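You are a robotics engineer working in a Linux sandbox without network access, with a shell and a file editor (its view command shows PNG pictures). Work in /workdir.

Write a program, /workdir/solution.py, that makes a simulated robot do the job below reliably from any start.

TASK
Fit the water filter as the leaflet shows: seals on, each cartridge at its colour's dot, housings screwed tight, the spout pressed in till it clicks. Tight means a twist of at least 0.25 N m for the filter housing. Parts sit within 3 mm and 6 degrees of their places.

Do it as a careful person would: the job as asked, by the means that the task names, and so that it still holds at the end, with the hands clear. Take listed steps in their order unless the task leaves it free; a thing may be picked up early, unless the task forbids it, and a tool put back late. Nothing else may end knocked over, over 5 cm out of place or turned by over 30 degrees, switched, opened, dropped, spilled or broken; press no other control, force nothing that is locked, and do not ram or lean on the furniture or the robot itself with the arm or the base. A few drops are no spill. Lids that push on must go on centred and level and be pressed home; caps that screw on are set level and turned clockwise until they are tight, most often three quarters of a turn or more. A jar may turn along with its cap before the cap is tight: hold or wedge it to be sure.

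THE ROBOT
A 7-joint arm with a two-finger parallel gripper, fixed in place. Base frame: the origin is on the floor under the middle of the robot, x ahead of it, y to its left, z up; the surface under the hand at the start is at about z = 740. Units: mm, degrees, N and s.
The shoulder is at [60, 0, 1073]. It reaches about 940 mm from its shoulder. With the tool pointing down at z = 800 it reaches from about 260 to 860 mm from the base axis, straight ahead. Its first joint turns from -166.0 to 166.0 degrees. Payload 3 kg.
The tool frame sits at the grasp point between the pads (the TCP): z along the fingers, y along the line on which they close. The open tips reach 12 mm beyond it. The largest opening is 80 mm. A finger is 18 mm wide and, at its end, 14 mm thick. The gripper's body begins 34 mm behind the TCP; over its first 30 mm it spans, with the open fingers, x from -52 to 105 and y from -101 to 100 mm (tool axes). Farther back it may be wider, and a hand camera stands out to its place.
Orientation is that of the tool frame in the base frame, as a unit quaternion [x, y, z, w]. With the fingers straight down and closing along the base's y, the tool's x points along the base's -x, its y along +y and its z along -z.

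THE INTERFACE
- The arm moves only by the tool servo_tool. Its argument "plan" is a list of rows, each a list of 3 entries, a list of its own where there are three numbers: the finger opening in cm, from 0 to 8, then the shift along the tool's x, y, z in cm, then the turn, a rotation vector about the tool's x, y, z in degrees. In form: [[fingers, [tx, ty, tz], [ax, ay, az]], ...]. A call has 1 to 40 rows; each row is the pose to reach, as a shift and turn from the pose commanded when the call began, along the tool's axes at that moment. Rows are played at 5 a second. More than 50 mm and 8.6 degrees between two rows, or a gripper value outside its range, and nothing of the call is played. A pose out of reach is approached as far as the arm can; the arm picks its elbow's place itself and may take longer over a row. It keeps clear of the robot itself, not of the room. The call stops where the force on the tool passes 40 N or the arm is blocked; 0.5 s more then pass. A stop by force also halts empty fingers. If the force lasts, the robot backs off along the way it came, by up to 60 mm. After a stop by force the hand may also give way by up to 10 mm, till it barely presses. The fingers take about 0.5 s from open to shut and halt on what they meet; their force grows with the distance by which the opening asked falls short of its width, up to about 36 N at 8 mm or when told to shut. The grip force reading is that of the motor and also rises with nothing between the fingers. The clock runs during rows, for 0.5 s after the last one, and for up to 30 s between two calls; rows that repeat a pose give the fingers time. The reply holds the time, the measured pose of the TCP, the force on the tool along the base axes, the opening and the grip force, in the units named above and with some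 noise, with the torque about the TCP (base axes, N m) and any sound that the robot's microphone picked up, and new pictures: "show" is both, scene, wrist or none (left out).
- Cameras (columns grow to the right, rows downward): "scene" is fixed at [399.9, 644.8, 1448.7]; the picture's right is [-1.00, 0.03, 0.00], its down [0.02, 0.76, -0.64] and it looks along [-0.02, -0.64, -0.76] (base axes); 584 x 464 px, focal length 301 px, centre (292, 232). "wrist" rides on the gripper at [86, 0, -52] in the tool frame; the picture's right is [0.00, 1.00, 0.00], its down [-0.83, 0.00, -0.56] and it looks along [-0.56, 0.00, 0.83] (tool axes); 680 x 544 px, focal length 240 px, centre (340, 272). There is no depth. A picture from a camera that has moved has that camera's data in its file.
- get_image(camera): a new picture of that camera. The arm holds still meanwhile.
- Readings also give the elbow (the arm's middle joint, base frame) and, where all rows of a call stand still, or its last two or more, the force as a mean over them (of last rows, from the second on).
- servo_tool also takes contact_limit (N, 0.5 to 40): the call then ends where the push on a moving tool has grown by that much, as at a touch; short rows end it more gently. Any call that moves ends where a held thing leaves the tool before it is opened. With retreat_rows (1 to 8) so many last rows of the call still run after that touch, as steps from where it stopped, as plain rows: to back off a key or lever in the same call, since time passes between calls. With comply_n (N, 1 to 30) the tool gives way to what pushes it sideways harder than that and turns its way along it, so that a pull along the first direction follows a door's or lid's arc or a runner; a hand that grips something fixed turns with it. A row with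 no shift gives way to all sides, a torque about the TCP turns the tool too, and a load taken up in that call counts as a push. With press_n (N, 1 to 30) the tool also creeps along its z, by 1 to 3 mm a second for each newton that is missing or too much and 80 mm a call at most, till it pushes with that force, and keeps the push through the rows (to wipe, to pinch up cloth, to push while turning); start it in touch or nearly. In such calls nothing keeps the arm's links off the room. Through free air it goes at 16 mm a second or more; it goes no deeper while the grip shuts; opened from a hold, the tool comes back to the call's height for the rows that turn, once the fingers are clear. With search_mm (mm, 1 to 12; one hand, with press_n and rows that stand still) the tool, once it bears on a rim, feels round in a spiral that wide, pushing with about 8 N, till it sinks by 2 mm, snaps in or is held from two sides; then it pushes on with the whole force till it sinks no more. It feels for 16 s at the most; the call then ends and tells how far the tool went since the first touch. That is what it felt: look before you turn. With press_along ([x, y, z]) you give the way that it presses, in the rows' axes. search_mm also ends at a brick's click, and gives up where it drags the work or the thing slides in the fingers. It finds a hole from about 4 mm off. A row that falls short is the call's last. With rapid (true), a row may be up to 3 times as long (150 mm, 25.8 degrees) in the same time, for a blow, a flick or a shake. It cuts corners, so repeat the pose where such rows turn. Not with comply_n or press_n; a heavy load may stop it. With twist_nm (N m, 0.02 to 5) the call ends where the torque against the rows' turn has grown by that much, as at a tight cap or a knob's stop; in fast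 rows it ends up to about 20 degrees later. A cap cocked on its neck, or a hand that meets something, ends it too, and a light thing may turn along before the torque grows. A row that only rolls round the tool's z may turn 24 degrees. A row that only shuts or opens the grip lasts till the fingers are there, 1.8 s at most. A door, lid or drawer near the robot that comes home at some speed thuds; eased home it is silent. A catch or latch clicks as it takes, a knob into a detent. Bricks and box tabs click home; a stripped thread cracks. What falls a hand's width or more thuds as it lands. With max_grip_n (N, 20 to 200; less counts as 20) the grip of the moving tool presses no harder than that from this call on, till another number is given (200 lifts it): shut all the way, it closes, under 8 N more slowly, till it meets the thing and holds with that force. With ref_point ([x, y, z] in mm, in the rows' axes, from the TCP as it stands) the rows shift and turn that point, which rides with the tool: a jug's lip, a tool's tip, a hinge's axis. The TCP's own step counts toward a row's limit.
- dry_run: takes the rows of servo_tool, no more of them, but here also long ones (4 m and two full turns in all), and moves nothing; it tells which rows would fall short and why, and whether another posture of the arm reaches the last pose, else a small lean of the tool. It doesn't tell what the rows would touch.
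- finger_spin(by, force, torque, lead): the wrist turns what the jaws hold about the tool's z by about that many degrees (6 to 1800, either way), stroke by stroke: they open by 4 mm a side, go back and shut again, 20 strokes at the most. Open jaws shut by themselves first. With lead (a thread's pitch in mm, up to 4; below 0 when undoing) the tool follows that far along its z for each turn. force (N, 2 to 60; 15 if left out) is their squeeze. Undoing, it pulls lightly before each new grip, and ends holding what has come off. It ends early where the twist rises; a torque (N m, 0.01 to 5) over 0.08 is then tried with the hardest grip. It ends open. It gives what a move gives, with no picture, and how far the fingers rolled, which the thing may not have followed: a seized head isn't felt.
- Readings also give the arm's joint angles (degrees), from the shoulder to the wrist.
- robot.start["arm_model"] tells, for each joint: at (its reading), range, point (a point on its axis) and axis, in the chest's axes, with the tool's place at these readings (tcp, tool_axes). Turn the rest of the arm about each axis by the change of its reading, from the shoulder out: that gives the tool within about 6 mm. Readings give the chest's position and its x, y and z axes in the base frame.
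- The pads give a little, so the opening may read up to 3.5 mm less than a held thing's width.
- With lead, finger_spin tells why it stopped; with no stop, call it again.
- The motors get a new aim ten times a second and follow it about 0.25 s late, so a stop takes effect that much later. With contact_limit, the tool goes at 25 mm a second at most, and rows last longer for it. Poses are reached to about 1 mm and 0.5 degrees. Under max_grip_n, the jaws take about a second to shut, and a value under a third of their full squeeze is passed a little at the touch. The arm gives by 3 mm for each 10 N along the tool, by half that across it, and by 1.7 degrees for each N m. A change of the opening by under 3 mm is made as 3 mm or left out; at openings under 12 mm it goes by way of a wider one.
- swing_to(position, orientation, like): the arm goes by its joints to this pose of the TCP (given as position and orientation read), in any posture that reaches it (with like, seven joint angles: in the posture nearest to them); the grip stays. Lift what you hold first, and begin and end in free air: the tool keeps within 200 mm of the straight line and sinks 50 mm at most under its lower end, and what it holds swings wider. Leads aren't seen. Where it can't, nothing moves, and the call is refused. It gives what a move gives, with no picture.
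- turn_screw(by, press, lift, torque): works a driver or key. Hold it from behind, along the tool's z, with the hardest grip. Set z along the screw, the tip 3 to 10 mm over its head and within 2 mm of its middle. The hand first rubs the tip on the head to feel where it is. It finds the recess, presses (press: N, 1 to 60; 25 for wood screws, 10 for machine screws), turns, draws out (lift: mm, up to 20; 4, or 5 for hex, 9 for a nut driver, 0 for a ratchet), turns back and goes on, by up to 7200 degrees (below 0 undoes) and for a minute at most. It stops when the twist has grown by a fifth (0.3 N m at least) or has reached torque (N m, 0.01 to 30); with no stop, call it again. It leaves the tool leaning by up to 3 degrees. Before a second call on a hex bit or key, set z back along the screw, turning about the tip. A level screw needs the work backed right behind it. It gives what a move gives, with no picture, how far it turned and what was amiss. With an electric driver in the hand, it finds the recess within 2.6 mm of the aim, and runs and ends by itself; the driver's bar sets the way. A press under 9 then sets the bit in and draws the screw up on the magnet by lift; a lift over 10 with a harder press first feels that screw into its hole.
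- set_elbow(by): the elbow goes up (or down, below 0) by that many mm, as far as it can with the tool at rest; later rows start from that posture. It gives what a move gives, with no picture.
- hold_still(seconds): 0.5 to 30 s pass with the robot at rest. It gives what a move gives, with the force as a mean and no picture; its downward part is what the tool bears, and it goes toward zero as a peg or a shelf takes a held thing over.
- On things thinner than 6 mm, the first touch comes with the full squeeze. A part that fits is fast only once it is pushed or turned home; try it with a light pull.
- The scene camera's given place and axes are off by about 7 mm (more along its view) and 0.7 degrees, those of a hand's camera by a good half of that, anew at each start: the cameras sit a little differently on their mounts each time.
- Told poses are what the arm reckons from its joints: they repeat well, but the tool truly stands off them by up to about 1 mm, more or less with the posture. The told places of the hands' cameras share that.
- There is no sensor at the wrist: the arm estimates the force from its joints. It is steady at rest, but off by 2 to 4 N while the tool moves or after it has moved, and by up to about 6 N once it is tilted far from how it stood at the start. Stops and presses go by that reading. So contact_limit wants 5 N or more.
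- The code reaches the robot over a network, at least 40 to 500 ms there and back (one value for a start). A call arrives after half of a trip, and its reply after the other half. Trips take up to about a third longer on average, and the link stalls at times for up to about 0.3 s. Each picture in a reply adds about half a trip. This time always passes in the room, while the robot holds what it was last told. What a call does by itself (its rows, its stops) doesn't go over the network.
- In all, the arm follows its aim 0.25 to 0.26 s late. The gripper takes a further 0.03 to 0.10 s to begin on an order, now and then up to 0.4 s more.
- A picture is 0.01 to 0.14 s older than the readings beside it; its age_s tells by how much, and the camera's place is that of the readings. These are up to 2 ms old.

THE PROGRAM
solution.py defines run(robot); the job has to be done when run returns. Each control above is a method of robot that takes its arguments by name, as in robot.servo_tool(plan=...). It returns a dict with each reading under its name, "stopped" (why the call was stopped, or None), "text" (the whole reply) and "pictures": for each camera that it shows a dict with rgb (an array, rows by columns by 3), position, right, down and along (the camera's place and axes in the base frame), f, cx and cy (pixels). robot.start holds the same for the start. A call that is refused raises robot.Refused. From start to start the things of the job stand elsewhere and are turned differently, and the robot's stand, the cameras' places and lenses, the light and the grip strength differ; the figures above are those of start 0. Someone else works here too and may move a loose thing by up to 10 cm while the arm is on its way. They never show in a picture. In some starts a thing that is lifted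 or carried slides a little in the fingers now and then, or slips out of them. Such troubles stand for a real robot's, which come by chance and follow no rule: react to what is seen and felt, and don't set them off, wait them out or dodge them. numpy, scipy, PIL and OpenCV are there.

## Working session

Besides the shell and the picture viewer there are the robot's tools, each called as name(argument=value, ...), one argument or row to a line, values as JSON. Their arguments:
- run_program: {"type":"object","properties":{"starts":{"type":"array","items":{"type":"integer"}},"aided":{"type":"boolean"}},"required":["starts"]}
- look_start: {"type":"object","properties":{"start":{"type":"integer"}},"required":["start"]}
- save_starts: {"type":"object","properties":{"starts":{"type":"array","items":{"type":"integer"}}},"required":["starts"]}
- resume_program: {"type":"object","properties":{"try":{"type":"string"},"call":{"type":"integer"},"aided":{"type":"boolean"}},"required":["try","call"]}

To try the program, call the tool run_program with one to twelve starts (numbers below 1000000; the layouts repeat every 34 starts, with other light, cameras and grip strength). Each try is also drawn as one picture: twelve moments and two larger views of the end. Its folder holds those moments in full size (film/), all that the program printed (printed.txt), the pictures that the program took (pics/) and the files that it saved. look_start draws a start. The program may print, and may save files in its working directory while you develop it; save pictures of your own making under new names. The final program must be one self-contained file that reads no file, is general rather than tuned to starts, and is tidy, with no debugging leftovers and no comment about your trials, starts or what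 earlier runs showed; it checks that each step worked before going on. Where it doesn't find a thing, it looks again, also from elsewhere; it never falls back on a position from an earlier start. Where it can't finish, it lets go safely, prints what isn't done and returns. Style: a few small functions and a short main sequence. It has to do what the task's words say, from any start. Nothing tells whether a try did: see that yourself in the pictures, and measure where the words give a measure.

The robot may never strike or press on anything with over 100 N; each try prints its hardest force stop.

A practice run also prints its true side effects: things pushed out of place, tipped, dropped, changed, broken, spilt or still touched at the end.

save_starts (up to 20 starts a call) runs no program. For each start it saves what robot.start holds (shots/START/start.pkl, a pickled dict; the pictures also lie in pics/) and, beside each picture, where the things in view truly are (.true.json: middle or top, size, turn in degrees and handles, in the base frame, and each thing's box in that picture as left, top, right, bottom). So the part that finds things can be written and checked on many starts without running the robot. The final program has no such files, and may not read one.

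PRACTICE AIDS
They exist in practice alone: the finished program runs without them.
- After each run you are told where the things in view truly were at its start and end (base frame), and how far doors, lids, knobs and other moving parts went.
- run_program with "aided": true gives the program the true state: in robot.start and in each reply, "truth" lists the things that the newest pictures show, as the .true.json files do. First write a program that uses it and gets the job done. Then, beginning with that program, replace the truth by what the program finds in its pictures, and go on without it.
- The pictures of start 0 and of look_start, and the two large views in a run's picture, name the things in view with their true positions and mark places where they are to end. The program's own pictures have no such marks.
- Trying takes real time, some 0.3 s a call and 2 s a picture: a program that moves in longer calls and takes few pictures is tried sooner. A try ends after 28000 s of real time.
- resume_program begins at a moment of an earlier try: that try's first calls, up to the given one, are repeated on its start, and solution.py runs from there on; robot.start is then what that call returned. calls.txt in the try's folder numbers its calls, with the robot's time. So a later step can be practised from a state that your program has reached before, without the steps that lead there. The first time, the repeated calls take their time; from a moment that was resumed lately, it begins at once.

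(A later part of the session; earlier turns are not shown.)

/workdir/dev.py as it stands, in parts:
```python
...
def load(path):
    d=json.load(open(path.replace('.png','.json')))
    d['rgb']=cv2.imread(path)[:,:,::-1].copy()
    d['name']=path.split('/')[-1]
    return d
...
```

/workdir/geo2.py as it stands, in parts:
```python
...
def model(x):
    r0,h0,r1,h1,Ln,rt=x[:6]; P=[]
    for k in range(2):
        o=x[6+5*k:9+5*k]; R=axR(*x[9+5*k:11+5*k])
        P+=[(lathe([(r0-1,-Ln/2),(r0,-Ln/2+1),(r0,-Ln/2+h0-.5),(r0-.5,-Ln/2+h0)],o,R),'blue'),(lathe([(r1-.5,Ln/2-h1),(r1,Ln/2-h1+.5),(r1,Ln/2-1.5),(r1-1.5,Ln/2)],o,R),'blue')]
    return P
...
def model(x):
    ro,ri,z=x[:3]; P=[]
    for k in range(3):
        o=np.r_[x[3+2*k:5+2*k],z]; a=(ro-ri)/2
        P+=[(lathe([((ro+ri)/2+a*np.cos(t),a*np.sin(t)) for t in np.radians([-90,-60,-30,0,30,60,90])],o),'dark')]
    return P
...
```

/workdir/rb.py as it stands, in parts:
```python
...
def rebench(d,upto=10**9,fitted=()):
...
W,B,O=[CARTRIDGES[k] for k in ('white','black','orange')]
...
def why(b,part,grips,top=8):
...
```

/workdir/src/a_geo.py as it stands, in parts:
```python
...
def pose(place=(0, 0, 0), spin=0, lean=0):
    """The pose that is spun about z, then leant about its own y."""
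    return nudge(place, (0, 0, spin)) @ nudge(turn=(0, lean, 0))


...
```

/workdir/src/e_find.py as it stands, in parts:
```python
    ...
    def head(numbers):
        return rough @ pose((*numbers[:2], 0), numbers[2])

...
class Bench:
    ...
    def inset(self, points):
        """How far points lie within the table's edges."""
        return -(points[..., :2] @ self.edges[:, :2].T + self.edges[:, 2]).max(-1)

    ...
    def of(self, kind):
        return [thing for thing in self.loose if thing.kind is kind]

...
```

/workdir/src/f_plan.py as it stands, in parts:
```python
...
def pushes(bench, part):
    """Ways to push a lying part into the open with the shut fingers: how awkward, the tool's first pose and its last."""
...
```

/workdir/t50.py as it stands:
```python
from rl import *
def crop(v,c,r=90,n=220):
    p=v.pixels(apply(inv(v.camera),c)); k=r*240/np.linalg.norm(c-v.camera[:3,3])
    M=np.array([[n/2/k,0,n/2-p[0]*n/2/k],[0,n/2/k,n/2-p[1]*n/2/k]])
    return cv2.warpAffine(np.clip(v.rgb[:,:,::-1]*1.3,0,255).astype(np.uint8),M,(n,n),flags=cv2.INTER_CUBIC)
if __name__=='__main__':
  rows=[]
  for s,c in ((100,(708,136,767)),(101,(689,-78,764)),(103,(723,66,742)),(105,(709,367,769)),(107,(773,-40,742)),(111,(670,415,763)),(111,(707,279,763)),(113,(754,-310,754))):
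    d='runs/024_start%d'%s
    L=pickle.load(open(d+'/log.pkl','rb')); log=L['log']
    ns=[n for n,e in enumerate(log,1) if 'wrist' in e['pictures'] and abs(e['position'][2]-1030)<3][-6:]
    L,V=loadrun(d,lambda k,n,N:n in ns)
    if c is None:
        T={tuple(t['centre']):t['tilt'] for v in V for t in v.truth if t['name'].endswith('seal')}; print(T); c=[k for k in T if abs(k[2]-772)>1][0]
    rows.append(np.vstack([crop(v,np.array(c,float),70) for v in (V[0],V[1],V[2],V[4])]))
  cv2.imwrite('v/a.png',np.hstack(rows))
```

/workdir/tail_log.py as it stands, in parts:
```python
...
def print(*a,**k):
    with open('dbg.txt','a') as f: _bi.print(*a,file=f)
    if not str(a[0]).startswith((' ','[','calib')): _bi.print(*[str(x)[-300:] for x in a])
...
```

run_program(
  starts=[2,4,9,13,16,20,26,27,30,31],
  aided=true,
)

```text
start 2: the program ran to its end; ended at 1064 s after 427 calls; force stops 0; side effects: none; picture: runs/036_start2/film.png
truly, at the start (base frame, mm): black seal middle [833.0, -225.0, 754.0], turned -132.0 degrees; white cartridge middle [845.0, -34.0, 775.0], turned 66.0 degrees; black seal middle [779.0, -285.0, 754.0], turned -132.0 degrees; black cartridge middle [911.0, -83.0, 775.0], turned 88.0 degrees; black seal middle [726.0, -344.0, 754.0], turned -132.0 degrees; orange cartridge middle [680.0, -45.0, 775.0], turned 5.0 degrees; filter housing middle [447.0, -280.0, 767.0], turned 57.0 degrees; filter housing middle [419.0, -447.0, 790.0], turned -145.0 degrees; filter housing middle [526.0, -542.0, 767.0], turned 67.0 degrees; spout middle [608.0, -432.0, 818.0], turned -60.0 degrees
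truly, at the end (base frame, mm): black seal middle [833.0, -225.0, 754.0], turned -132.0 degrees; white cartridge middle [933.0, -10.0, 758.0], turned 132.0 degrees; black seal middle [779.0, -285.0, 754.0], turned -132.0 degrees; black cartridge middle [692.0, -210.0, 821.0], turned 174.0 degrees; black seal middle [726.0, -344.0, 754.0], turned -132.0 degrees; orange cartridge middle [632.0, -271.0, 821.0], turned -1.0 degrees; filter housing middle [501.0, -126.0, 790.0], turned -75.0 degrees; filter housing middle [419.0, -447.0, 790.0], turned -145.0 degrees; filter housing middle [357.0, -590.0, 790.0], turned -143.0 degrees; spout middle [608.0, -432.0, 818.0], turned -60.0 degrees; seal rest middle [779.0, -285.0, 746.0], turned -132.0 degrees; leaflet middle [872.0, -435.0, 873.0], turned -136.0 degrees; spout stand middle [634.0, -417.0, 754.0], turned -150.0 degrees
A try failed: dropped
A try failed: dropped
A try failed: there is no way to take the white cartridge
A try failed: there is no way to take the white cartridge
A try failed: there is no way to take the white cartridge
A try failed: there is no way to take the white cartridge
A try failed: there is no way to take the white cartridge
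FAILED too many tries failed

start 4: the program ran to its end; ended at 811 s after 421 calls; force stops 0; side effects: none; picture: runs/036_start4/film.png
truly, at the start (base frame, mm): black seal middle [513.0, -541.0, 754.0], turned -128.0 degrees; white cartridge middle [622.0, -276.0, 775.0], turned 60.0 degrees; black seal middle [464.0, -604.0, 754.0], turned -128.0 degrees; black cartridge middle [583.0, -447.0, 775.0], turned 50.0 degrees; black seal middle [415.0, -668.0, 754.0], turned -128.0 degrees; orange cartridge middle [389.0, -280.0, 775.0], turned 104.0 degrees; filter housing middle [116.0, -595.0, 767.0], turned -50.0 degrees; filter housing middle [118.0, -768.0, 767.0], turned -34.0 degrees; filter housing middle [205.0, -745.0, 790.0], turned -135.0 degrees; spout middle [307.0, -766.0, 818.0], turned -57.0 degrees; seal rest middle [464.0, -604.0, 746.0], turned -128.0 degrees
truly, at the end (base frame, mm): black seal middle [513.0, -541.0, 754.0], turned -128.0 degrees; white cartridge middle [434.0, -469.0, 821.0], turned -162.0 degrees; black seal middle [464.0, -604.0, 754.0], turned -128.0 degrees; black cartridge middle [373.0, -529.0, 821.0], turned 30.0 degrees; black seal middle [415.0, -668.0, 754.0], turned -128.0 degrees; orange cartridge middle [313.0, -589.0, 821.0], turned 17.0 degrees; filter housing middle [8.0, -539.0, 790.0], turned -157.0 degrees; filter housing middle [-89.0, -664.0, 790.0], turned -170.0 degrees; filter housing middle [205.0, -745.0, 790.0], turned -135.0 degrees; spout middle [307.0, -766.0, 818.0], turned -57.0 degrees; seal rest middle [464.0, -604.0, 746.0], turned -128.0 degrees; leaflet middle [551.0, -758.0, 873.0], turned -137.0 degrees; spout stand middle [332.0, -750.0, 754.0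], turned -147.0 degrees
A try failed: dropped
A try failed: dropped
A try failed: dropped
all done; drops 3

start 9: the program ran to its end; ended at 1171 s after 530 calls; force stops 0; side effects: none; picture: runs/036_start9/film.png
truly, at the start (base frame, mm): black seal middle [738.0, 476.0, 754.0], turned -96.0 degrees; white cartridge middle [436.0, 483.0, 775.0], turned -35.0 degrees; black seal middle [729.0, 396.0, 754.0], turned -96.0 degrees; black cartridge middle [659.0, 505.0, 775.0], turned 21.0 degrees; black seal middle [721.0, 317.0, 754.0], turned -96.0 degrees; orange cartridge middle [519.0, 362.0, 775.0], turned -170.0 degrees; filter housing middle [555.0, 69.0, 767.0], turned -171.0 degrees; filter housing middle [524.0, -74.0, 767.0], turned 154.0 degrees; filter housing middle [723.0, -26.0, 790.0], turned -70.0 degrees; spout middle [757.0, 97.0, 818.0], turned 11.0 degrees
truly, at the end (base frame, mm): black seal middle [738.0, 476.0, 754.0], turned -96.0 degrees; white cartridge middle [638.0, 376.0, 821.0], turned -60.0 degrees; black seal middle [729.0, 396.0, 754.0], turned -96.0 degrees; black cartridge middle [638.0, 291.0, 821.0], turned 14.0 degrees; black seal middle [721.0, 317.0, 754.0], turned -96.0 degrees; orange cartridge middle [638.0, 206.0, 821.0], turned -105.0 degrees; filter housing middle [439.0, 220.0, 790.0], turned -41.0 degrees; filter housing middle [556.0, -209.0, 790.0], turned -105.0 degrees; filter housing middle [723.0, -26.0, 790.0], turned -70.0 degrees; spout middle [757.0, 97.0, 818.0], turned 11.0 degrees; spout stand middle [751.0, 126.0, 754.0], turned -79.0 degrees; seal rest middle [729.0, 396.0, 746.0], turned -96.0 degrees; leaflet middle [925.0, 255.0, 873.0], turned -87.0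 degrees
A try failed: dropped
A try failed: dropped
A try failed: there is no way to take the white cartridge
A try failed: dropped
all done; drops 3

start 13: the program ran to its end; ended at 975 s after 464 calls; force stops 0; side effects: none; picture: runs/036_start13/film.png
truly, at the start (base frame, mm): black seal middle [768.0, 454.0, 754.0], turned -109.0 degrees; white cartridge middle [648.0, 675.0, 775.0], turned 20.0 degrees; black seal middle [742.0, 378.0, 754.0], turned -109.0 degrees; black cartridge middle [705.0, 594.0, 775.0], turned 120.0 degrees; black seal middle [715.0, 303.0, 754.0], turned -109.0 degrees; orange cartridge middle [530.0, 583.0, 775.0], turned -159.0 degrees; filter housing middle [453.0, 81.0, 767.0], turned 73.0 degrees; filter housing middle [618.0, -139.0, 767.0], turned -135.0 degrees; filter housing middle [717.0, -4.0, 767.0], turned -128.0 degrees; spout middle [749.0, 113.0, 818.0], turned 2.0 degrees
truly, at the end (base frame, mm): black seal middle [768.0, 454.0, 754.0], turned -109.0 degrees; white cartridge middle [491.0, 422.0, 758.0], turned -94.0 degrees; black seal middle [742.0, 378.0, 754.0], turned -109.0 degrees; black cartridge middle [638.0, 290.0, 821.0], turned -127.0 degrees; black seal middle [715.0, 303.0, 754.0], turned -109.0 degrees; orange cartridge middle [515.0, 458.0, 758.0], turned -98.0 degrees; filter housing middle [500.0, -10.0, 790.0], turned -60.0 degrees; filter housing middle [493.0, -206.0, 790.0], turned -90.0 degrees; seal rest middle [742.0, 378.0, 746.0], turned -109.0 degrees; leaflet middle [929.0, 265.0, 873.0], turned -89.0 degrees
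A try failed: dropped
A try failed: dropped
A try failed: dropped
A try failed: there is no way to take the orange cartridge
A try failed: there is no way to take the white cartridge
A try failed: there is no way to take the orange cartridge
A try failed: there is no way to take the white cartridge
FAILED too many tries failed

start 16: the program ran to its end; ended at 756 s after 376 calls; force stops 0; side effects: none; picture: runs/036_start16/film.png
truly, at the start (base frame, mm): black seal middle [730.0, 261.0, 754.0], turned -94.0 degrees; white cartridge middle [736.0, 451.0, 775.0], turned -121.0 degrees; black seal middle [725.0, 181.0, 754.0], turned -94.0 degrees; black cartridge middle [740.0, 348.0, 775.0], turned -122.0 degrees; black seal middle [719.0, 102.0, 754.0], turned -94.0 degrees; orange cartridge middle [493.0, 193.0, 775.0], turned 145.0 degrees; filter housing middle [473.0, -165.0, 767.0], turned -95.0 degrees; filter housing middle [725.0, -350.0, 767.0], turned -172.0 degrees; filter housing middle [716.0, -248.0, 767.0], turned -180.0 degrees; spout middle [755.0, -123.0, 818.0], turned -3.0 degrees; seal rest middle [725.0, 181.0, 746.0], turned -94.0 degrees
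truly, at the end (base frame, mm): black seal middle [730.0, 261.0, 754.0], turned -94.0 degrees; white cartridge middle [638.0, 175.0, 821.0], turned -152.0 degrees; black seal middle [725.0, 181.0, 754.0], turned -94.0 degrees; black cartridge middle [638.0, 90.0, 821.0], turned -133.0 degrees; black seal middle [719.0, 102.0, 754.0], turned -94.0 degrees; orange cartridge middle [638.0, 5.0, 821.0], turned 127.0 degrees; filter housing middle [504.0, -308.0, 790.0], turned -105.0 degrees; filter housing middle [651.0, -249.0, 790.0], turned -129.0 degrees; filter housing middle [377.0, -413.0, 790.0], turned -153.0 degrees; spout middle [755.0, -123.0, 818.0], turned -3.0 degrees; seal rest middle [725.0, 181.0, 746.0], turned -94.0 degrees; leaflet middle [919.0, 15.0, 873.0], turned -91.0 degrees; spout stand middle [757.0, -93.0, 754.0], turned -93.0 degrees
A try failed: dropped
A try failed: dropped
A try failed: dropped
all done; drops 3

start 20: the program ran to its end; ended at 794 s after 385 calls; force stops 0; side effects: none; picture: runs/036_start20/film.png
truly, at the start (base frame, mm): black seal middle [750.0, 306.0, 754.0], turned -97.0 degrees; white cartridge middle [468.0, 452.0, 775.0], turned 102.0 degrees; black seal middle [740.0, 226.0, 754.0], turned -97.0 degrees; black cartridge middle [560.0, 285.0, 775.0], turned -75.0 degrees; black seal middle [731.0, 147.0, 754.0], turned -97.0 degrees; orange cartridge middle [454.0, 258.0, 775.0], turned -87.0 degrees; filter housing middle [517.0, -53.0, 767.0], turned 2.0 degrees; filter housing middle [564.0, -211.0, 767.0], turned 102.0 degrees; filter housing middle [783.0, -92.0, 790.0], turned -127.0 degrees; spout middle [744.0, 9.0, 818.0], turned 9.0 degrees; seal rest middle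 [740.0, 226.0, 746.0], turned -97.0 degrees
truly, at the end (base frame, mm): black seal middle [750.0, 306.0, 754.0], turned -97.0 degrees; white cartridge middle [638.0, 275.0, 821.0], turned 90.0 degrees; black seal middle [740.0, 226.0, 754.0], turned -97.0 degrees; black cartridge middle [638.0, 190.0, 821.0], turned -65.0 degrees; black seal middle [731.0, 147.0, 754.0], turned -97.0 degrees; orange cartridge middle [638.0, 105.0, 821.0], turned -106.0 degrees; filter housing middle [425.0, -312.0, 790.0], turned -105.0 degrees; filter housing middle [583.0, -299.0, 790.0], turned -90.0 degrees; filter housing middle [783.0, -92.0, 790.0], turned -127.0 degrees; spout middle [744.0, 9.0, 818.0], turned 9.0 degrees; seal rest middle [740.0, 226.0, 746.0], turned -97.0 degrees; leaflet middle [920.0, 190.0, 873.0], turned -90.0 degrees; spout stand middle [740.0, 39.0, 754.0], turned -81.0 degrees
A try failed: dropped
A try failed: dropped
A try failed: dropped
all done; drops 3

start 26: the program ran to its end; ended at 514 s after 266 calls; force stops 0; side effects: none; picture: runs/036_start26/film.png
truly, at the start (base frame, mm): black seal middle [768.0, 449.0, 754.0], turned -95.0 degrees; white cartridge middle [522.0, 716.0, 775.0], turned 136.0 degrees; black seal middle [761.0, 369.0, 754.0], turned -95.0 degrees; black cartridge middle [751.0, 540.0, 775.0], turned -47.0 degrees; black seal middle [755.0, 289.0, 754.0], turned -95.0 degrees; orange cartridge middle [516.0, 512.0, 775.0], turned 102.0 degrees; filter housing middle [433.0, 145.0, 767.0], turned 178.0 degrees; filter housing middle [687.0, -31.0, 767.0], turned -55.0 degrees; filter housing middle [660.0, 77.0, 790.0], turned -60.0 degrees; spout middle [732.0, 153.0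, 818.0], turned 1.0 degrees; spout stand middle [732.0, 182.0, 754.0], turned -89.0 degrees
truly, at the end (base frame, mm): black seal middle [768.0, 449.0, 754.0], turned -95.0 degrees; white cartridge middle [638.0, 425.0, 821.0], turned 105.0 degrees; black seal middle [761.0, 369.0, 754.0], turned -95.0 degrees; black cartridge middle [638.0, 340.0, 821.0], turned 72.0 degrees; black seal middle [755.0, 289.0, 754.0], turned -95.0 degrees; orange cartridge middle [638.0, 255.0, 821.0], turned 72.0 degrees; filter housing middle [411.0, 409.0, 790.0], turned -5.0 degrees; filter housing middle [670.0, -105.0, 790.0], turned -74.0 degrees; filter housing middle [660.0, 77.0, 790.0], turned -60.0 degrees; spout middle [732.0, 153.0, 818.0], turned 1.0 degrees; spout stand middle [732.0, 182.0, 754.0], turned -89.0 degrees; seal rest middle [761.0, 369.0, 746.0], turned -95.0 degrees; leaflet middle [914.0, 270.0, 873.0], turned -89.0 degrees
A try failed: dropped
A try failed: dropped
all done; drops 2

start 27: the program ran to its end; ended at 993 s after 484 calls; force stops 0; side effects: none; picture: runs/036_start27/film.png
truly, at the start (base frame, mm): black seal middle [767.0, 391.0, 754.0], turned -99.0 degrees; white cartridge middle [507.0, 515.0, 775.0], turned -152.0 degrees; black seal middle [754.0, 312.0, 754.0], turned -99.0 degrees; black cartridge middle [688.0, 519.0, 775.0], turned -49.0 degrees; black seal middle [741.0, 233.0, 754.0], turned -99.0 degrees; orange cartridge middle [536.0, 369.0, 775.0], turned -146.0 degrees; filter housing middle [401.0, 197.0, 767.0], turned 45.0 degrees; filter housing middle [538.0, -46.0, 790.0], turned -59.0 degrees; filter housing middle [628.0, 6.0, 767.0], turned 97.0 degrees; spout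 middle [760.0, 74.0, 818.0], turned 1.0 degrees
truly, at the end (base frame, mm): 
A try failed: dropped
A try failed: dropped
A try failed: no white cartridge was found
A try failed: dropped
A try failed: no white cartridge was found
A try failed: no white cartridge was found
A try failed: no white cartridge was found
FAILED too many tries failed

start 30: the program ran to its end; ended at 936 s after 425 calls; force stops 0; side effects: none; picture: runs/036_start30/film.png
truly, at the start (base frame, mm): black seal middle [39.0, 803.0, 754.0], turned -9.0 degrees; white cartridge middle [-119.0, 635.0, 775.0], turned 90.0 degrees; black seal middle [118.0, 792.0, 754.0], turned -9.0 degrees; black cartridge middle [-51.0, 750.0, 775.0], turned 124.0 degrees; black seal middle [197.0, 780.0, 754.0], turned -9.0 degrees; orange cartridge middle [32.0, 598.0, 775.0], turned -26.0 degrees; filter housing middle [376.0, 446.0, 767.0], turned 94.0 degrees; filter housing middle [488.0, 618.0, 767.0], turned 116.0 degrees; filter housing middle [468.0, 735.0, 790.0], turned 9.0 degrees; spout middle [354.0, 793.0, 818.0], turned 88.0 degrees
truly, at the end (base frame, mm): 
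A try failed: dropped
A try failed: dropped
REFUSED swing_to it found no way there; nothing moved
REFUSED swing_to it found no way there; nothing moved
A try failed: dropped
all done; drops 3

start 31: the program ran to its end; ended at 941 s after 453 calls; force stops 0; side effects: none; picture: runs/036_start31/film.png
truly, at the start (base frame, mm): black seal middle [842.0, -198.0, 754.0], turned -136.0 degrees; white cartridge middle [791.0, -9.0, 775.0], turned -149.0 degrees; black seal middle [784.0, -254.0, 754.0], turned -136.0 degrees; black cartridge middle [929.0, -158.0, 775.0], turned 100.0 degrees; black seal middle [727.0, -309.0, 754.0], turned -136.0 degrees; orange cartridge middle [686.0, 28.0, 775.0], turned -44.0 degrees; filter housing middle [371.0, -351.0, 767.0], turned -11.0 degrees; filter housing middle [409.0, -552.0, 767.0], turned 0.0 degrees; filter housing middle [485.0, -412.0, 767.0], turned -150.0 degrees; spout middle [633.0, -444.0, 818.0], turned -42.0 degrees
truly, at the end (base frame, mm): black seal middle [842.0, -198.0, 754.0], turned -136.0 degrees; white cartridge middle [752.0, -150.0, 821.0], turned -165.0 degrees; black seal middle [784.0, -254.0, 754.0], turned -136.0 degrees; black cartridge middle [691.0, -210.0, 821.0], turned 160.0 degrees; black seal middle [727.0, -309.0, 754.0], turned -136.0 degrees; orange cartridge middle [631.0, -271.0, 821.0], turned -60.0 degrees; filter housing middle [391.0, -347.0, 790.0], turned -106.0 degrees; filter housing middle [365.0, -563.0, 790.0], turned -135.0 degrees; filter housing middle [222.0, -450.0, 790.0], turned -121.0 degrees; spout middle [633.0, -444.0, 818.0], turned -42.0 degrees; seal rest middle [784.0, -254.0, 746.0], turned -136.0 degrees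; leaflet middle [888.0, -419.0, 873.0], turned -134.0 degrees; spout stand middle [653.0, -422.0, 754.0], turned -132.0 degrees
A try failed: dropped
A try failed: dropped
A try failed: stopped in row 5: the held thing left the tool; the commanded pose is now the measured one
A try failed: dropped
A try failed: stopped in row 1: the held thing left the tool; the commanded pose is now the measured one
all done; drops 3
```

```bash
cd /workdir && grep "DROPPED\|loose" runs/036_start27/dbg.txt | sed "s/('sea'[^)]*), //g; s/('spo'[^)]*)//g" | cut -c1-220 | tail -8; python - <<'E'
import pickle
L=pickle.load(open('/workdir/runs/036_start27/log.pkl','rb'))['log']
for n,e in list(enumerate(L,1))[::-1]:
    T=[t for t in e.get('truth') or [] if 'white' in t['name']]
    if T: print(n,T[0]['centre'],T[0]['tilt']); break
E
cat > t86.py <<'E'
from rb import *
b=rebench('runs/036_start2',fitted=[(B,1),(O,2)])
part=b.of(W)[0]; print(part.pose.round(2), b.inset(part.pose[:3,3]))
why(b,part,W.grips)
print(len(list(pushes(b,part))))
E
export OMP_NUM_THREADS=1 OPENBLAS_NUM_THREADS=1; timeout 500 python t86.py
```

```text
   loose [, ('hou', 336, -100, 50, 0), ('hou', 458, -2, 50, 0), ('hou', -141, -253, 50, 0), ('bla', -229, 49, 35, 0), ('ora', -79, -102, 35, 0), ]
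   DROPPED [((-9, -117, 18), 90)]
   loose [, ('hou', 458, -2, 50, 0), ('hou', 336, -100, 50, 0), ('hou', -141, -253, 50, 0), ('ora', -9, -118, 18, 90), ]
   loose [, ('hou', 458, -2, 50, 0), ('hou', -141, -253, 50, 0), ('hou', 336, -100, 50, 0), ('ora', -9, -117, 18, 90), ]
   DROPPED [((31, -195, 35), 180)]
   loose [, ('hou', 458, -2, 50, 0), ('hou', 335, -100, 50, 0), ('hou', -140, -253, 51, 0), ('ora', 32, -196, 35, 0), ]
   loose [, ('hou', 336, -100, 50, 0), ('hou', 458, -2, 50, 0), ('hou', -140, -253, 50, 0), ('ora', 32, -195, 35, 0), ]
   loose [, ('hou', 336, -100, 50, 0), ('hou', 458, -2, 50, 0), ('hou', -141, -253, 50, 0), ]
433 [640.0, 365.0, 833.0] 18
   spout in spout stand 0.86 0.0 T[ 0.  -1.4  0.4] tilt 1/1 yaw 1.2
   spout in filter head 0.2 0.95 T[   1.  -124.1  -23.3] tilt 1/0 yaw -176.0
   loose [('sea', -10, 114, 0, 0), ('spo', 186, 105, 0, 0), ('sea', -9, 114, 14, 0), ('sea', 70, 118, 14, 0), ('sea', -89, 110, 14, 0), ('hou', 505, 32, 50, 0), ('hou', 360, -25, 50, 0), ('hou', 75, -194, 50, 0), ('whi', -312, 29, 18, 90), ('spo', 186, 105, 7, 1)]
[[ -0.     0.67  -0.74 932.12]
 [ -0.    -0.74  -0.67  -9.77]
 [ -1.     0.     0.   757.5 ]
 [  0.     0.     0.     1.  ]] 258.8646236006058
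([-18, 2, 10, 13, 50, -1], [0.0, 0.0, 25.0], 37, 44, [True, True, True])
([-33, -16, 0, 0, 39, -16], [0.0, 0.0, 25.0], 45, 44, [True, True, True])
([-46, -30, -15, 0, 22, -28], [0.0, 0.0, 25.0], 52, 44, [True, True, True])
([50, 50, 50, 50, 50, 50], [0.0, 0.0, 25.0], 0, 224, [False, False, False])
([50, 50, 50, 50, 50, 50], [0.0, 0.0, 25.0], 0, 44, [False, False, False])
([50, 50, 50, 50, 50, 50], [0.0, 0.0, -25.0], 0, 222, [False, False, False])
([50, 50, 50, 50, 50, 50], [0.0, 0.0, -25.0], 0, 42, [False, False, False])
([37, 50, 50, 50, 50, 50], [0.0, 0.0, 25.0], 20, 224, [False, False, False])
0
```

```bash
cd /workdir && cat > t86.py <<'E'
from rb import *
b=rebench('runs/036_start2',fitted=[(B,1),(O,2)])
b.wide=b.close=b.log=None
import copy
pickle.dump(dict(head=b.head.pose,leaf=b.leaflet.pose,edges=b.edges,loose=[(t.kind.name,t.pose) for t in b.loose]),open('b36.pkl','wb'))
part=b.of(W)[0]
why(b,part,W.grips,30)
print(b.arm.model['range'])
E
export OMP_NUM_THREADS=1 OPENBLAS_NUM_THREADS=1; timeout 500 python t86.py | tail -38; grep "DROPPED" runs/036_*/dbg.txt | cut -c10-
```

```text
   spout in spout stand 0.86 0.0 T[ 0.  -1.4  0.4] tilt 1/1 yaw 1.2
   spout in filter head 0.2 0.95 T[   1.  -124.1  -23.3] tilt 1/0 yaw -176.0
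   loose [('sea', -10, 114, 0, 0), ('spo', 186, 105, 0, 0), ('sea', -9, 114, 14, 0), ('sea', 70, 118, 14, 0), ('sea', -89, 110, 14, 0), ('hou', 505, 32, 50, 0), ('hou', 360, -25, 50, 0), ('hou', 75, -194, 50, 0), ('whi', -312, 29, 18, 90), ('spo', 186, 105, 7, 1)]
([-18, 2, 10, 13, 50, -1], [0.0, 0.0, 25.0], 37, 44, [True, True, True])
([-33, -16, 0, 0, 39, -16], [0.0, 0.0, 25.0], 45, 44, [True, True, True])
([-46, -30, -15, 0, 22, -28], [0.0, 0.0, 25.0], 52, 44, [True, True, True])
([50, 50, 50, 50, 50, 50], [0.0, 0.0, 25.0], 0, 224, [False, False, False])
([50, 50, 50, 50, 50, 50], [0.0, 0.0, 25.0], 0, 44, [False, False, False])
([50, 50, 50, 50, 50, 50], [0.0, 0.0, -25.0], 0, 222, [False, False, False])
([50, 50, 50, 50, 50, 50], [0.0, 0.0, -25.0], 0, 42, [False, False, False])
([37, 50, 50, 50, 50, 50], [0.0, 0.0, 25.0], 20, 224, [False, False, False])
([37, 50, 50, 50, 50, 50], [0.0, 0.0, -25.0], 20, 42, [False, False, False])
([18, 38, 50, 50, 50, 36], [0.0, 0.0, 25.0], 37, 224, [False, True, False])
([16, 35, 42, 50, 50, 33], [0.0, 0.0, 25.0], 20, 44, [False, True, False])
([16, 39, 50, 50, 50, 33], [0.0, 0.0, -25.0], 20, 222, [False, False, False])
([9, 27, 44, 50, 50, 27], [0.0, 0.0, 25.0], 45, 224, [False, True, False])
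([9, 27, 44, 50, 50, 27], [0.0, 0.0, -25.0], 45, 42, [False, False, False])
([1, 17, 32, 32, 50, 19], [0.0, 0.0, 25.0], 52, 224, [False, True, False])
([-33, -16, 2, 20, 50, -16], [0.0, 0.0, -25.0], 45, 222, [False, False, False])
[[-164.  164.]
 [ -99.   99.]
 [-164.  164.]
 [   6.  174.]
 [-164.  164.]
 [ -33.  179.]
 [-209.  119.]]
start13/dbg.txt:   DROPPED [((-284, -58, 18), 90)]
start13/dbg.txt:   DROPPED [((-167, -124, 18), 90)]
start13/dbg.txt:   DROPPED [((-131, -148, 18), 90)]
start16/dbg.txt:   DROPPED [((-239, 24, 18), 90)]
start16/dbg.txt:   DROPPED [((-103, -142, 35), 0)]
start16/dbg.txt:   DROPPED [((-267, -40, 35), 0)]
start2/dbg.txt:   DROPPED [((-312, 29, 18), 90)]
start2/dbg.txt:   DROPPED [((-9, -46, 65), 0)]
start20/dbg.txt:   DROPPED [((-253, -67, 18), 90)]
start20/dbg.txt:   DROPPED [((-64, -179, 35), 0)]
start20/dbg.txt:   DROPPED [((-287, -276, 18), 90)]
start26/dbg.txt:   DROPPED [((-350, -94, 35), 0)]
start26/dbg.txt:   DROPPED [((84, 0, 81), 0)]
start27/dbg.txt:   DROPPED [((-74, 2, 93), 18)]
start27/dbg.txt:   DROPPED [((-9, -117, 18), 90)]
start27/dbg.txt:   DROPPED [((31, -195, 35), 180)]
start30/dbg.txt:   DROPPED [((-298, 4, 18), 90)]
start30/dbg.txt:   DROPPED [((-114, -112, 18), 90)]
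start30/dbg.txt:   DROPPED [((-279, -86, 35), 0)]
start31/dbg.txt:   DROPPED [((-212, -70, 35), 0)]
start31/dbg.txt:   DROPPED [((19, -34, 65), 0)]
start31/dbg.txt:   DROPPED [((85, 0, 81), 0)]
start4/dbg.txt:   DROPPED [((-208, 46, 17), 90)]
start4/dbg.txt:   DROPPED [((-116, -165, 18), 90)]
start4/dbg.txt:   DROPPED [((-201, 15, 35), 0)]
start9/dbg.txt:   DROPPED [((-127, -171, 18), 90)]
start9/dbg.txt:   DROPPED [((-109, -142, 18), 90)]
start9/dbg.txt:   DROPPED [((311, -33, 18), 90)]
```

```bash
cd /workdir && wc -l src/*.py && cat build.sh && cat src/a_geo.py src/b_shapes.py
```

```text
   96 src/a_geo.py
  166 src/b_shapes.py
  185 src/c_see.py
  156 src/d_arm.py
  192 src/e_find.py
  202 src/f_plan.py
  351 src/g_act.py
    8 src/z_dev.py
 1356 total
#!/bin/bash
# build.sh [experiment files]
cd /workdir; cat src/*.py "$@" tail_log.py > solution.py; python -m py_compile solution.py
"""Fits the water filter: seals, cartridges, housings, spout.

Lengths are in mm and angles in degrees. A pose is a 4x4 matrix in the base frame.
"""
from contextlib import suppress
from dataclasses import dataclass
from functools import lru_cache
from itertools import permutations, product

import cv2
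import numpy as np
from scipy.ndimage import gaussian_filter1d
from scipy.spatial import ConvexHull, cKDTree
from scipy.spatial.distance import cdist
from scipy.spatial.transform import Rotation

inv, norm = np.linalg.inv, np.linalg.norm

VERBOSE = False  # DEV
TABLE = 740     # height of the table
CLEAR = TABLE + 220     # a height at which the empty hand passes over all things
BACK = 75       # how far the hand stands back to look at a part
CAMERA = np.array([86, 0, -52])     # the wrist camera's place in the tool's frame
CELL = 4        # of the grids in which things are searched for
ATTEMPTS = (0, 0, 8, -8, 16, -16) * 2    # by how much the views of the table are shifted in each try at a step


class Trouble(Exception):
    """A step did not work."""


# ---------------------------------------------------------------- poses

def nudge(shift=(0, 0, 0), turn=(0, 0, 0)):
    """The pose made of a shift and a rotation vector."""
    result = np.eye(4)
    result[:3, :3] = cv2.Rodrigues(np.radians(np.array(turn, float)))[0]
    result[:3, 3] = shift
    return result


def pose(place=(0, 0, 0), spin=0, lean=0):
    """The pose that is spun about z, then leant about its own y."""
    return nudge(place, (0, 0, spin)) @ nudge(turn=(0, lean, 0))


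def downward(place, spin, tilt=0):
    """A tool pose that points down; a tilt below 0 lifts the camera's side."""
    return pose(place, spin, 180 - tilt)


def raised(where, height):
    return nudge((0, 0, height)) @ where


def spun(where, step=15):
    return [nudge(where[:3, 3], (0, 0, spin)) @ nudge(-where[:3, 3]) @ where for spin in range(0, 360, step)]


def backed(tool, distance):
    return tool @ nudge((0, 0, -distance))


def turn_of(where):
    return Rotation.from_matrix(where[:3, :3]).as_rotvec(degrees=True)


def apply(where, points):
    return np.asarray(points) @ where[:3, :3].T + where[:3, 3]


def distance(a, b):
    return norm(a[:3, 3] - b[:3, 3])


def bearing(vector):
    return np.degrees(np.arctan2(vector[1], vector[0]))


def lean_of(where):
    """The angle between a pose's z and the vertical."""
    return np.degrees(np.arccos(np.clip(where[2, 2], -1, 1)))


def is_upright(where):
    return lean_of(where) < 45


def between(a, b, step=40, turn=7.5):
    """Poses on the straight way from a to b, with b and without a."""
    way = inv(a) @ b
    shift, rotation = way[:3, 3], turn_of(way)
    count = int(max(norm(shift) / step, norm(rotation) / turn)) + 1
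    return [a @ nudge(shift * k / count, rotation * k / count) for k in range(1, count + 1)]


# ---------------------------------------------------------------- what the things are like

def rod(radius, bottom, top, where=np.eye(4)):
    """Points on the side of a cylinder round the z axis of a pose."""
    angles = np.linspace(0, 2 * np.pi, 32 if radius > 8 else 16, endpoint=False)
    levels = np.linspace(bottom, top, int(np.ceil((top - bottom) / 8)) + 1)
    return apply(where, [(radius * np.cos(a), radius * np.sin(a), z) for z in levels for a in angles])


def bevelled(radius, bottom, top, low=1, high=1):
    """Points on a cylinder whose lower and upper edges are bevelled."""
    return np.vstack([rod(radius - low, bottom, bottom), rod(radius, bottom + low, top - high), rod(radius - high, top, top)])


def block(low, high, step=8):
    """Points that fill a box."""
    return np.array(list(product(*(np.linspace(a, b, int(np.ceil((b - a) / step)) + 1) for a, b in zip(low, high)))))


def tube(radius, line):
    """Short rods along a line in the x-z plane."""
    return [rod(radius, 0, norm(b - a), pose(a, 0, bearing((b - a)[[2, 0]]))) for a, b in zip(line, line[1:])]


def stances(height, lean=0, spins=(0,)):
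    """The ways in which a thing may rest on the table."""
    return [pose((0, 0, height), spin, lean) for spin in spins]


def grips(level, tilts):
    """Poses of the tool across a round part's axis, in the part's frame."""
    tilts = sorted({*tilts, *np.negative(tilts)})
    return [downward((0, 0, level), spin, tilt) for spin in range(0, 360, 15) for tilt in tilts]


def wall_grip(side, spin, tilt, level):
    """A pose of the tool astride a seal's wall. Turned off the seal's y axis, the inner finger doesn't wedge in it."""
    return pose(spin=side) @ pose((0, 24.5, 0), spin) @ downward((-tilt / 10, 0, level), 0, tilt)


@dataclass(eq=False)
class Kind:
    name: str
    pieces: list    # convex clouds of points, each with the tint that it shows against its background
    probes: list    # points that should (weight above 0) or should not show a tint
    stances: list
    count: int = 1
    askew: list = ()    # stances in which it may lie on other things after a fall
    grips: list = ()
    holds: list = ()     # poses on its thin wall or tube, with x along it, where it can be pinched as it lies
    opening: float = 0   # of the fingers round it
    widths: tuple = ()   # between which it reads in the grip
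    squeeze: float = 0
    rise: float = 0      # how far above its seat it is free
    slack: float = 3     # how far short of its seat it may stop and yet be in


@dataclass(eq=False)
class Thing:
    kind: Kind
    pose: np.ndarray

    def points(self):
        return apply(self.pose, np.vstack([points for points, _ in self.kind.pieces]))


PINS = [pose((along, 0, 0)) for along in (-85, 0, 85)]
SOCKET = pose((155, 0, 0))
DOT = (-27.1, -45.4, 30)
HEAD = Kind(
    "filter head",
    [(np.vstack([block((-129 + e, -60 + e, z), (189 - e, 44 - e, z)) for e, z in ((1.2, 1.2), (0, 4), (0, 26), (1.2, 28.8), (4, 30))]), "plain"),
     (rod(5, 0, 19, pose((-99.5, 44, 15), 90, 90)), "plain"), (rod(11.8, 30, 50, SOCKET), "blue")]
    + [(rod(21.5, 30, 46, pin), "plain") for pin in PINS]
    + [(np.vstack([rod(5.9, 46, 64.5, pin), rod(4.4, 66, 66, pin)]), "blue") for pin in PINS],
    [(block((-115, -50, 28), (175, 34, 28), 42), "white", 1),
     (block((-115, -74, 0), (175, -74, 0), 30), "plain", -1),
     (block((-150, -40, 0), (-150, 30, 0), 70), "plain", -.3),
     (apply(SOCKET, [(0, 0, 40), (0, 0, 48)]), "blue", .5),
     (block((-85, 0, 56), (85, 0, 56), 85), "blue", .5)],
    stances(0, 0, range(0, 360, 6)))

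SLOPE = pose(spin=90, lean=36)
LEAFLET = Kind(
    "leaflet",
    [(apply(SLOPE, block((0, -215, 0), (0, 215, 330), 12)), "plain")],
    [(apply(SLOPE, block((0, -200, 8), (0, 200, 88), 80)), "plain", 1),
     (apply(SLOPE, block((0, -222, 8), (0, 222, 8), 500)), "plain", -.3),
     (block((-200, -8, 0), (200, -8, 0), 40), "plain", -.7)],
    stances(0, 0, range(-20, 21, 2)))

REST = Kind(
    "seal rest",
    [(block((-125, y - 4, 0), (125, y + 4, 12)), "orange") for y in (-15, 15)],
    [(block((-120, -15, 8), (120, 15, 8), 30), "orange", 1),
     (block((-120, -30, 8), (120, 30, 8), 60), "orange", -1),
     (block((-134, -15, 8), (134, 15, 8), 300), "orange", -.2)],
    stances(0, 0, range(0, 180, 3)))

STAND = Kind(
    "spout stand",
    [(rod(35, 3, 6), "orange"), (rod(13, 6, 28), "orange")],
    [(rod(27, 4, 4), "orange", 1), (rod(44, 4, 4), "orange", -1)],
    stances(0))

SEAL = Kind(
    "seal",
    [(bevelled(27, -2, 2), "dark")],
    [(rod(25, 0, 0), "dark", 1), (rod(17, 0, 0), "dark", -.5), (rod(33, 0, 0), "dark", -.5)],
    stances(2) + stances(14) + stances(27, 90, range(0, 180, 15)), count=3,
    askew=[stance for lift, lean in product((2, 8, 14, 32, 46), range(0, 91, 15)) if lift < 14 or lean < 50
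           for stance in stances(lift + 25 * np.sin(np.radians(lean)), lean, range(0, 360, 15 + 345 * (lean == 0)))],
    grips=[wall_grip(side, spin, 0, 10.5) for side in np.arange(11, 360, 22.5) for spin in (0, 180)]
    + [wall_grip(-8 * sense * np.cos(np.radians(spin)), spin, sense * tilt, level)
       for spin in (0, 180) for sense in (-1, 1) for tilt, level in ((10, 9.5), (15, 9), (25, 10.3))],
    holds=[pose(spin=side) @ nudge((0, 25, 0)) for side in range(0, 360, 15)],
    opening=20, widths=(3, 8), squeeze=20, rise=48)

CARTRIDGES = {tint: Kind(
    tint + " cartridge",
    [(points, "plain") for points in (bevelled(17.4, -35, -30, 1.2, 0), rod(16.8, -30, 30), bevelled(17.4, 30, 35, 0, 1.2))],
    [(rod(8, -28, 20)[::3], tint, 1), (block((0, 0, -48), (0, 0, 48), 96), tint, -.3)]
    + [(rod(28, -20, 20)[::5], beside, -.35) for beside in (tint, "plain")],
    stances(35) + stances(17.5, 90, range(0, 180, 10)),
    askew=stances(47.5, 90, range(0, 180, 10)) + stances(24, 75, range(0, 360, 15)) + stances(36, 55, range(0, 360, 15)),
    grips=grips(25, (0, 15, 30, 38, 45, 53, 70, 90)) + grips(-25, (90, 110, 135)),
    opening=62, widths=(32, 36), squeeze=20, rise=35) for tint in ("white", "black", "orange")}

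HOUSING = Kind(
    "housing",
    [(bevelled(27.9, -50, -36), "blue"), (rod(24.7, -36, 34), "plain"), (bevelled(26.1, 34, 50, 1, 1.9), "blue")],
    [(np.vstack([rod(24, -43, -43), rod(24, 43, 43)]), "blue", 1),
     (np.vstack([rod(38, -43, -43), rod(38, 43, 43)]), "blue", -.5),
     (rod(8, -10, 10), "blue", -.5)],
    stances(50) + stances(27.2, 91.1, range(0, 180, 10)), count=3,
    askew=stances(57, 90, range(0, 180, 10)) + stances(38, 75, range(0, 360, 15)) + stances(52, 55, range(0, 360, 15)),
    grips=grips(39, (0, 15, 30, 45, 55, 75, 90)) + grips(0, [90]) + grips(-43, (90, 105, 120, 135)),
    opening=78, widths=(47, 58), squeeze=200, rise=90)

CANS = (HOUSING, *CARTRIDGES.values())

NECK = np.array([(0, 0, 112), (4, 0, 121), (12, 0, 131.5), (21, 0, 136.5), (31, 0, 137),
                 (41, 0, 137), (52, 0, 132), (61, 0, 119), (61, 0, 97)])
NECK_FROM_ABOVE = [(block((12, y - 1, 135), (56, y + 1, 135), 4), tint, weight)
                   for y, weight in ((0, .5), (-8, -.25), (8, -.25)) for tint in ("grey", "chrome")]
SPOUT_LINE = np.vstack([block((0, 0, 5), (0, 0, 100), 16), NECK])
SPOUT = Kind(
    "spout",
    [(points, "plain") for points in [rod(5, 0, 20), rod(9, 20, 50), rod(4, 50, 112)] + tube(4, NECK)],
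    [(SPOUT_LINE, "chrome", 1),
     (np.vstack([(SPOUT_LINE - (30, 0, 70)) * (width, 1, height) + (30, 0, 70)
                 for width, height in ((.5, .8), (1.5, 1.2))]), "chrome", -1)],
    stances(7, 1.3) + [stance @ pose(spin=face) for stance in stances(11.6, 93, range(0, 360, 4)) for face in (90, -90)],
    askew=[stance @ pose(spin=face + roll) for face, roll in product((90, -90), range(-45, 46, 15))
           for lean, lift in [(93, 8), *product((75, 90, 105), (20, 35))]
           for stance in stances(lift - 80 * np.cos(np.radians(lean)), lean, range(0, 360, 6))],
    grips=[downward((12, 0, 129), spin, tilt) for spin in (0, 180) for tilt in (-10, 0, 10)]
    + [nudge((30, 0, 137), (roll, 0, 0)) @ downward((0, 0, 0), spin, tilt)
       for spin in (0, 180) for tilt in (-20, 0, 20) for roll in (-20, 20)]
    + [pose((0, 0, 95), spin) @ downward((np.copysign(9, -tilt), 0, 0), 0, tilt)
       for spin in (90, -90) for tilt in (-55, -45, 45, 55)],
    holds=[pose((0, 0, level), lean=90) for level in range(62, 111, 12)]
    + [pose((a + b) / 2, 0, -bearing((b - a)[[0, 2]])) for a, b in zip(NECK[1:], NECK[2:])],
    opening=24, widths=(6, 11), squeeze=200, rise=35, slack=12)
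```

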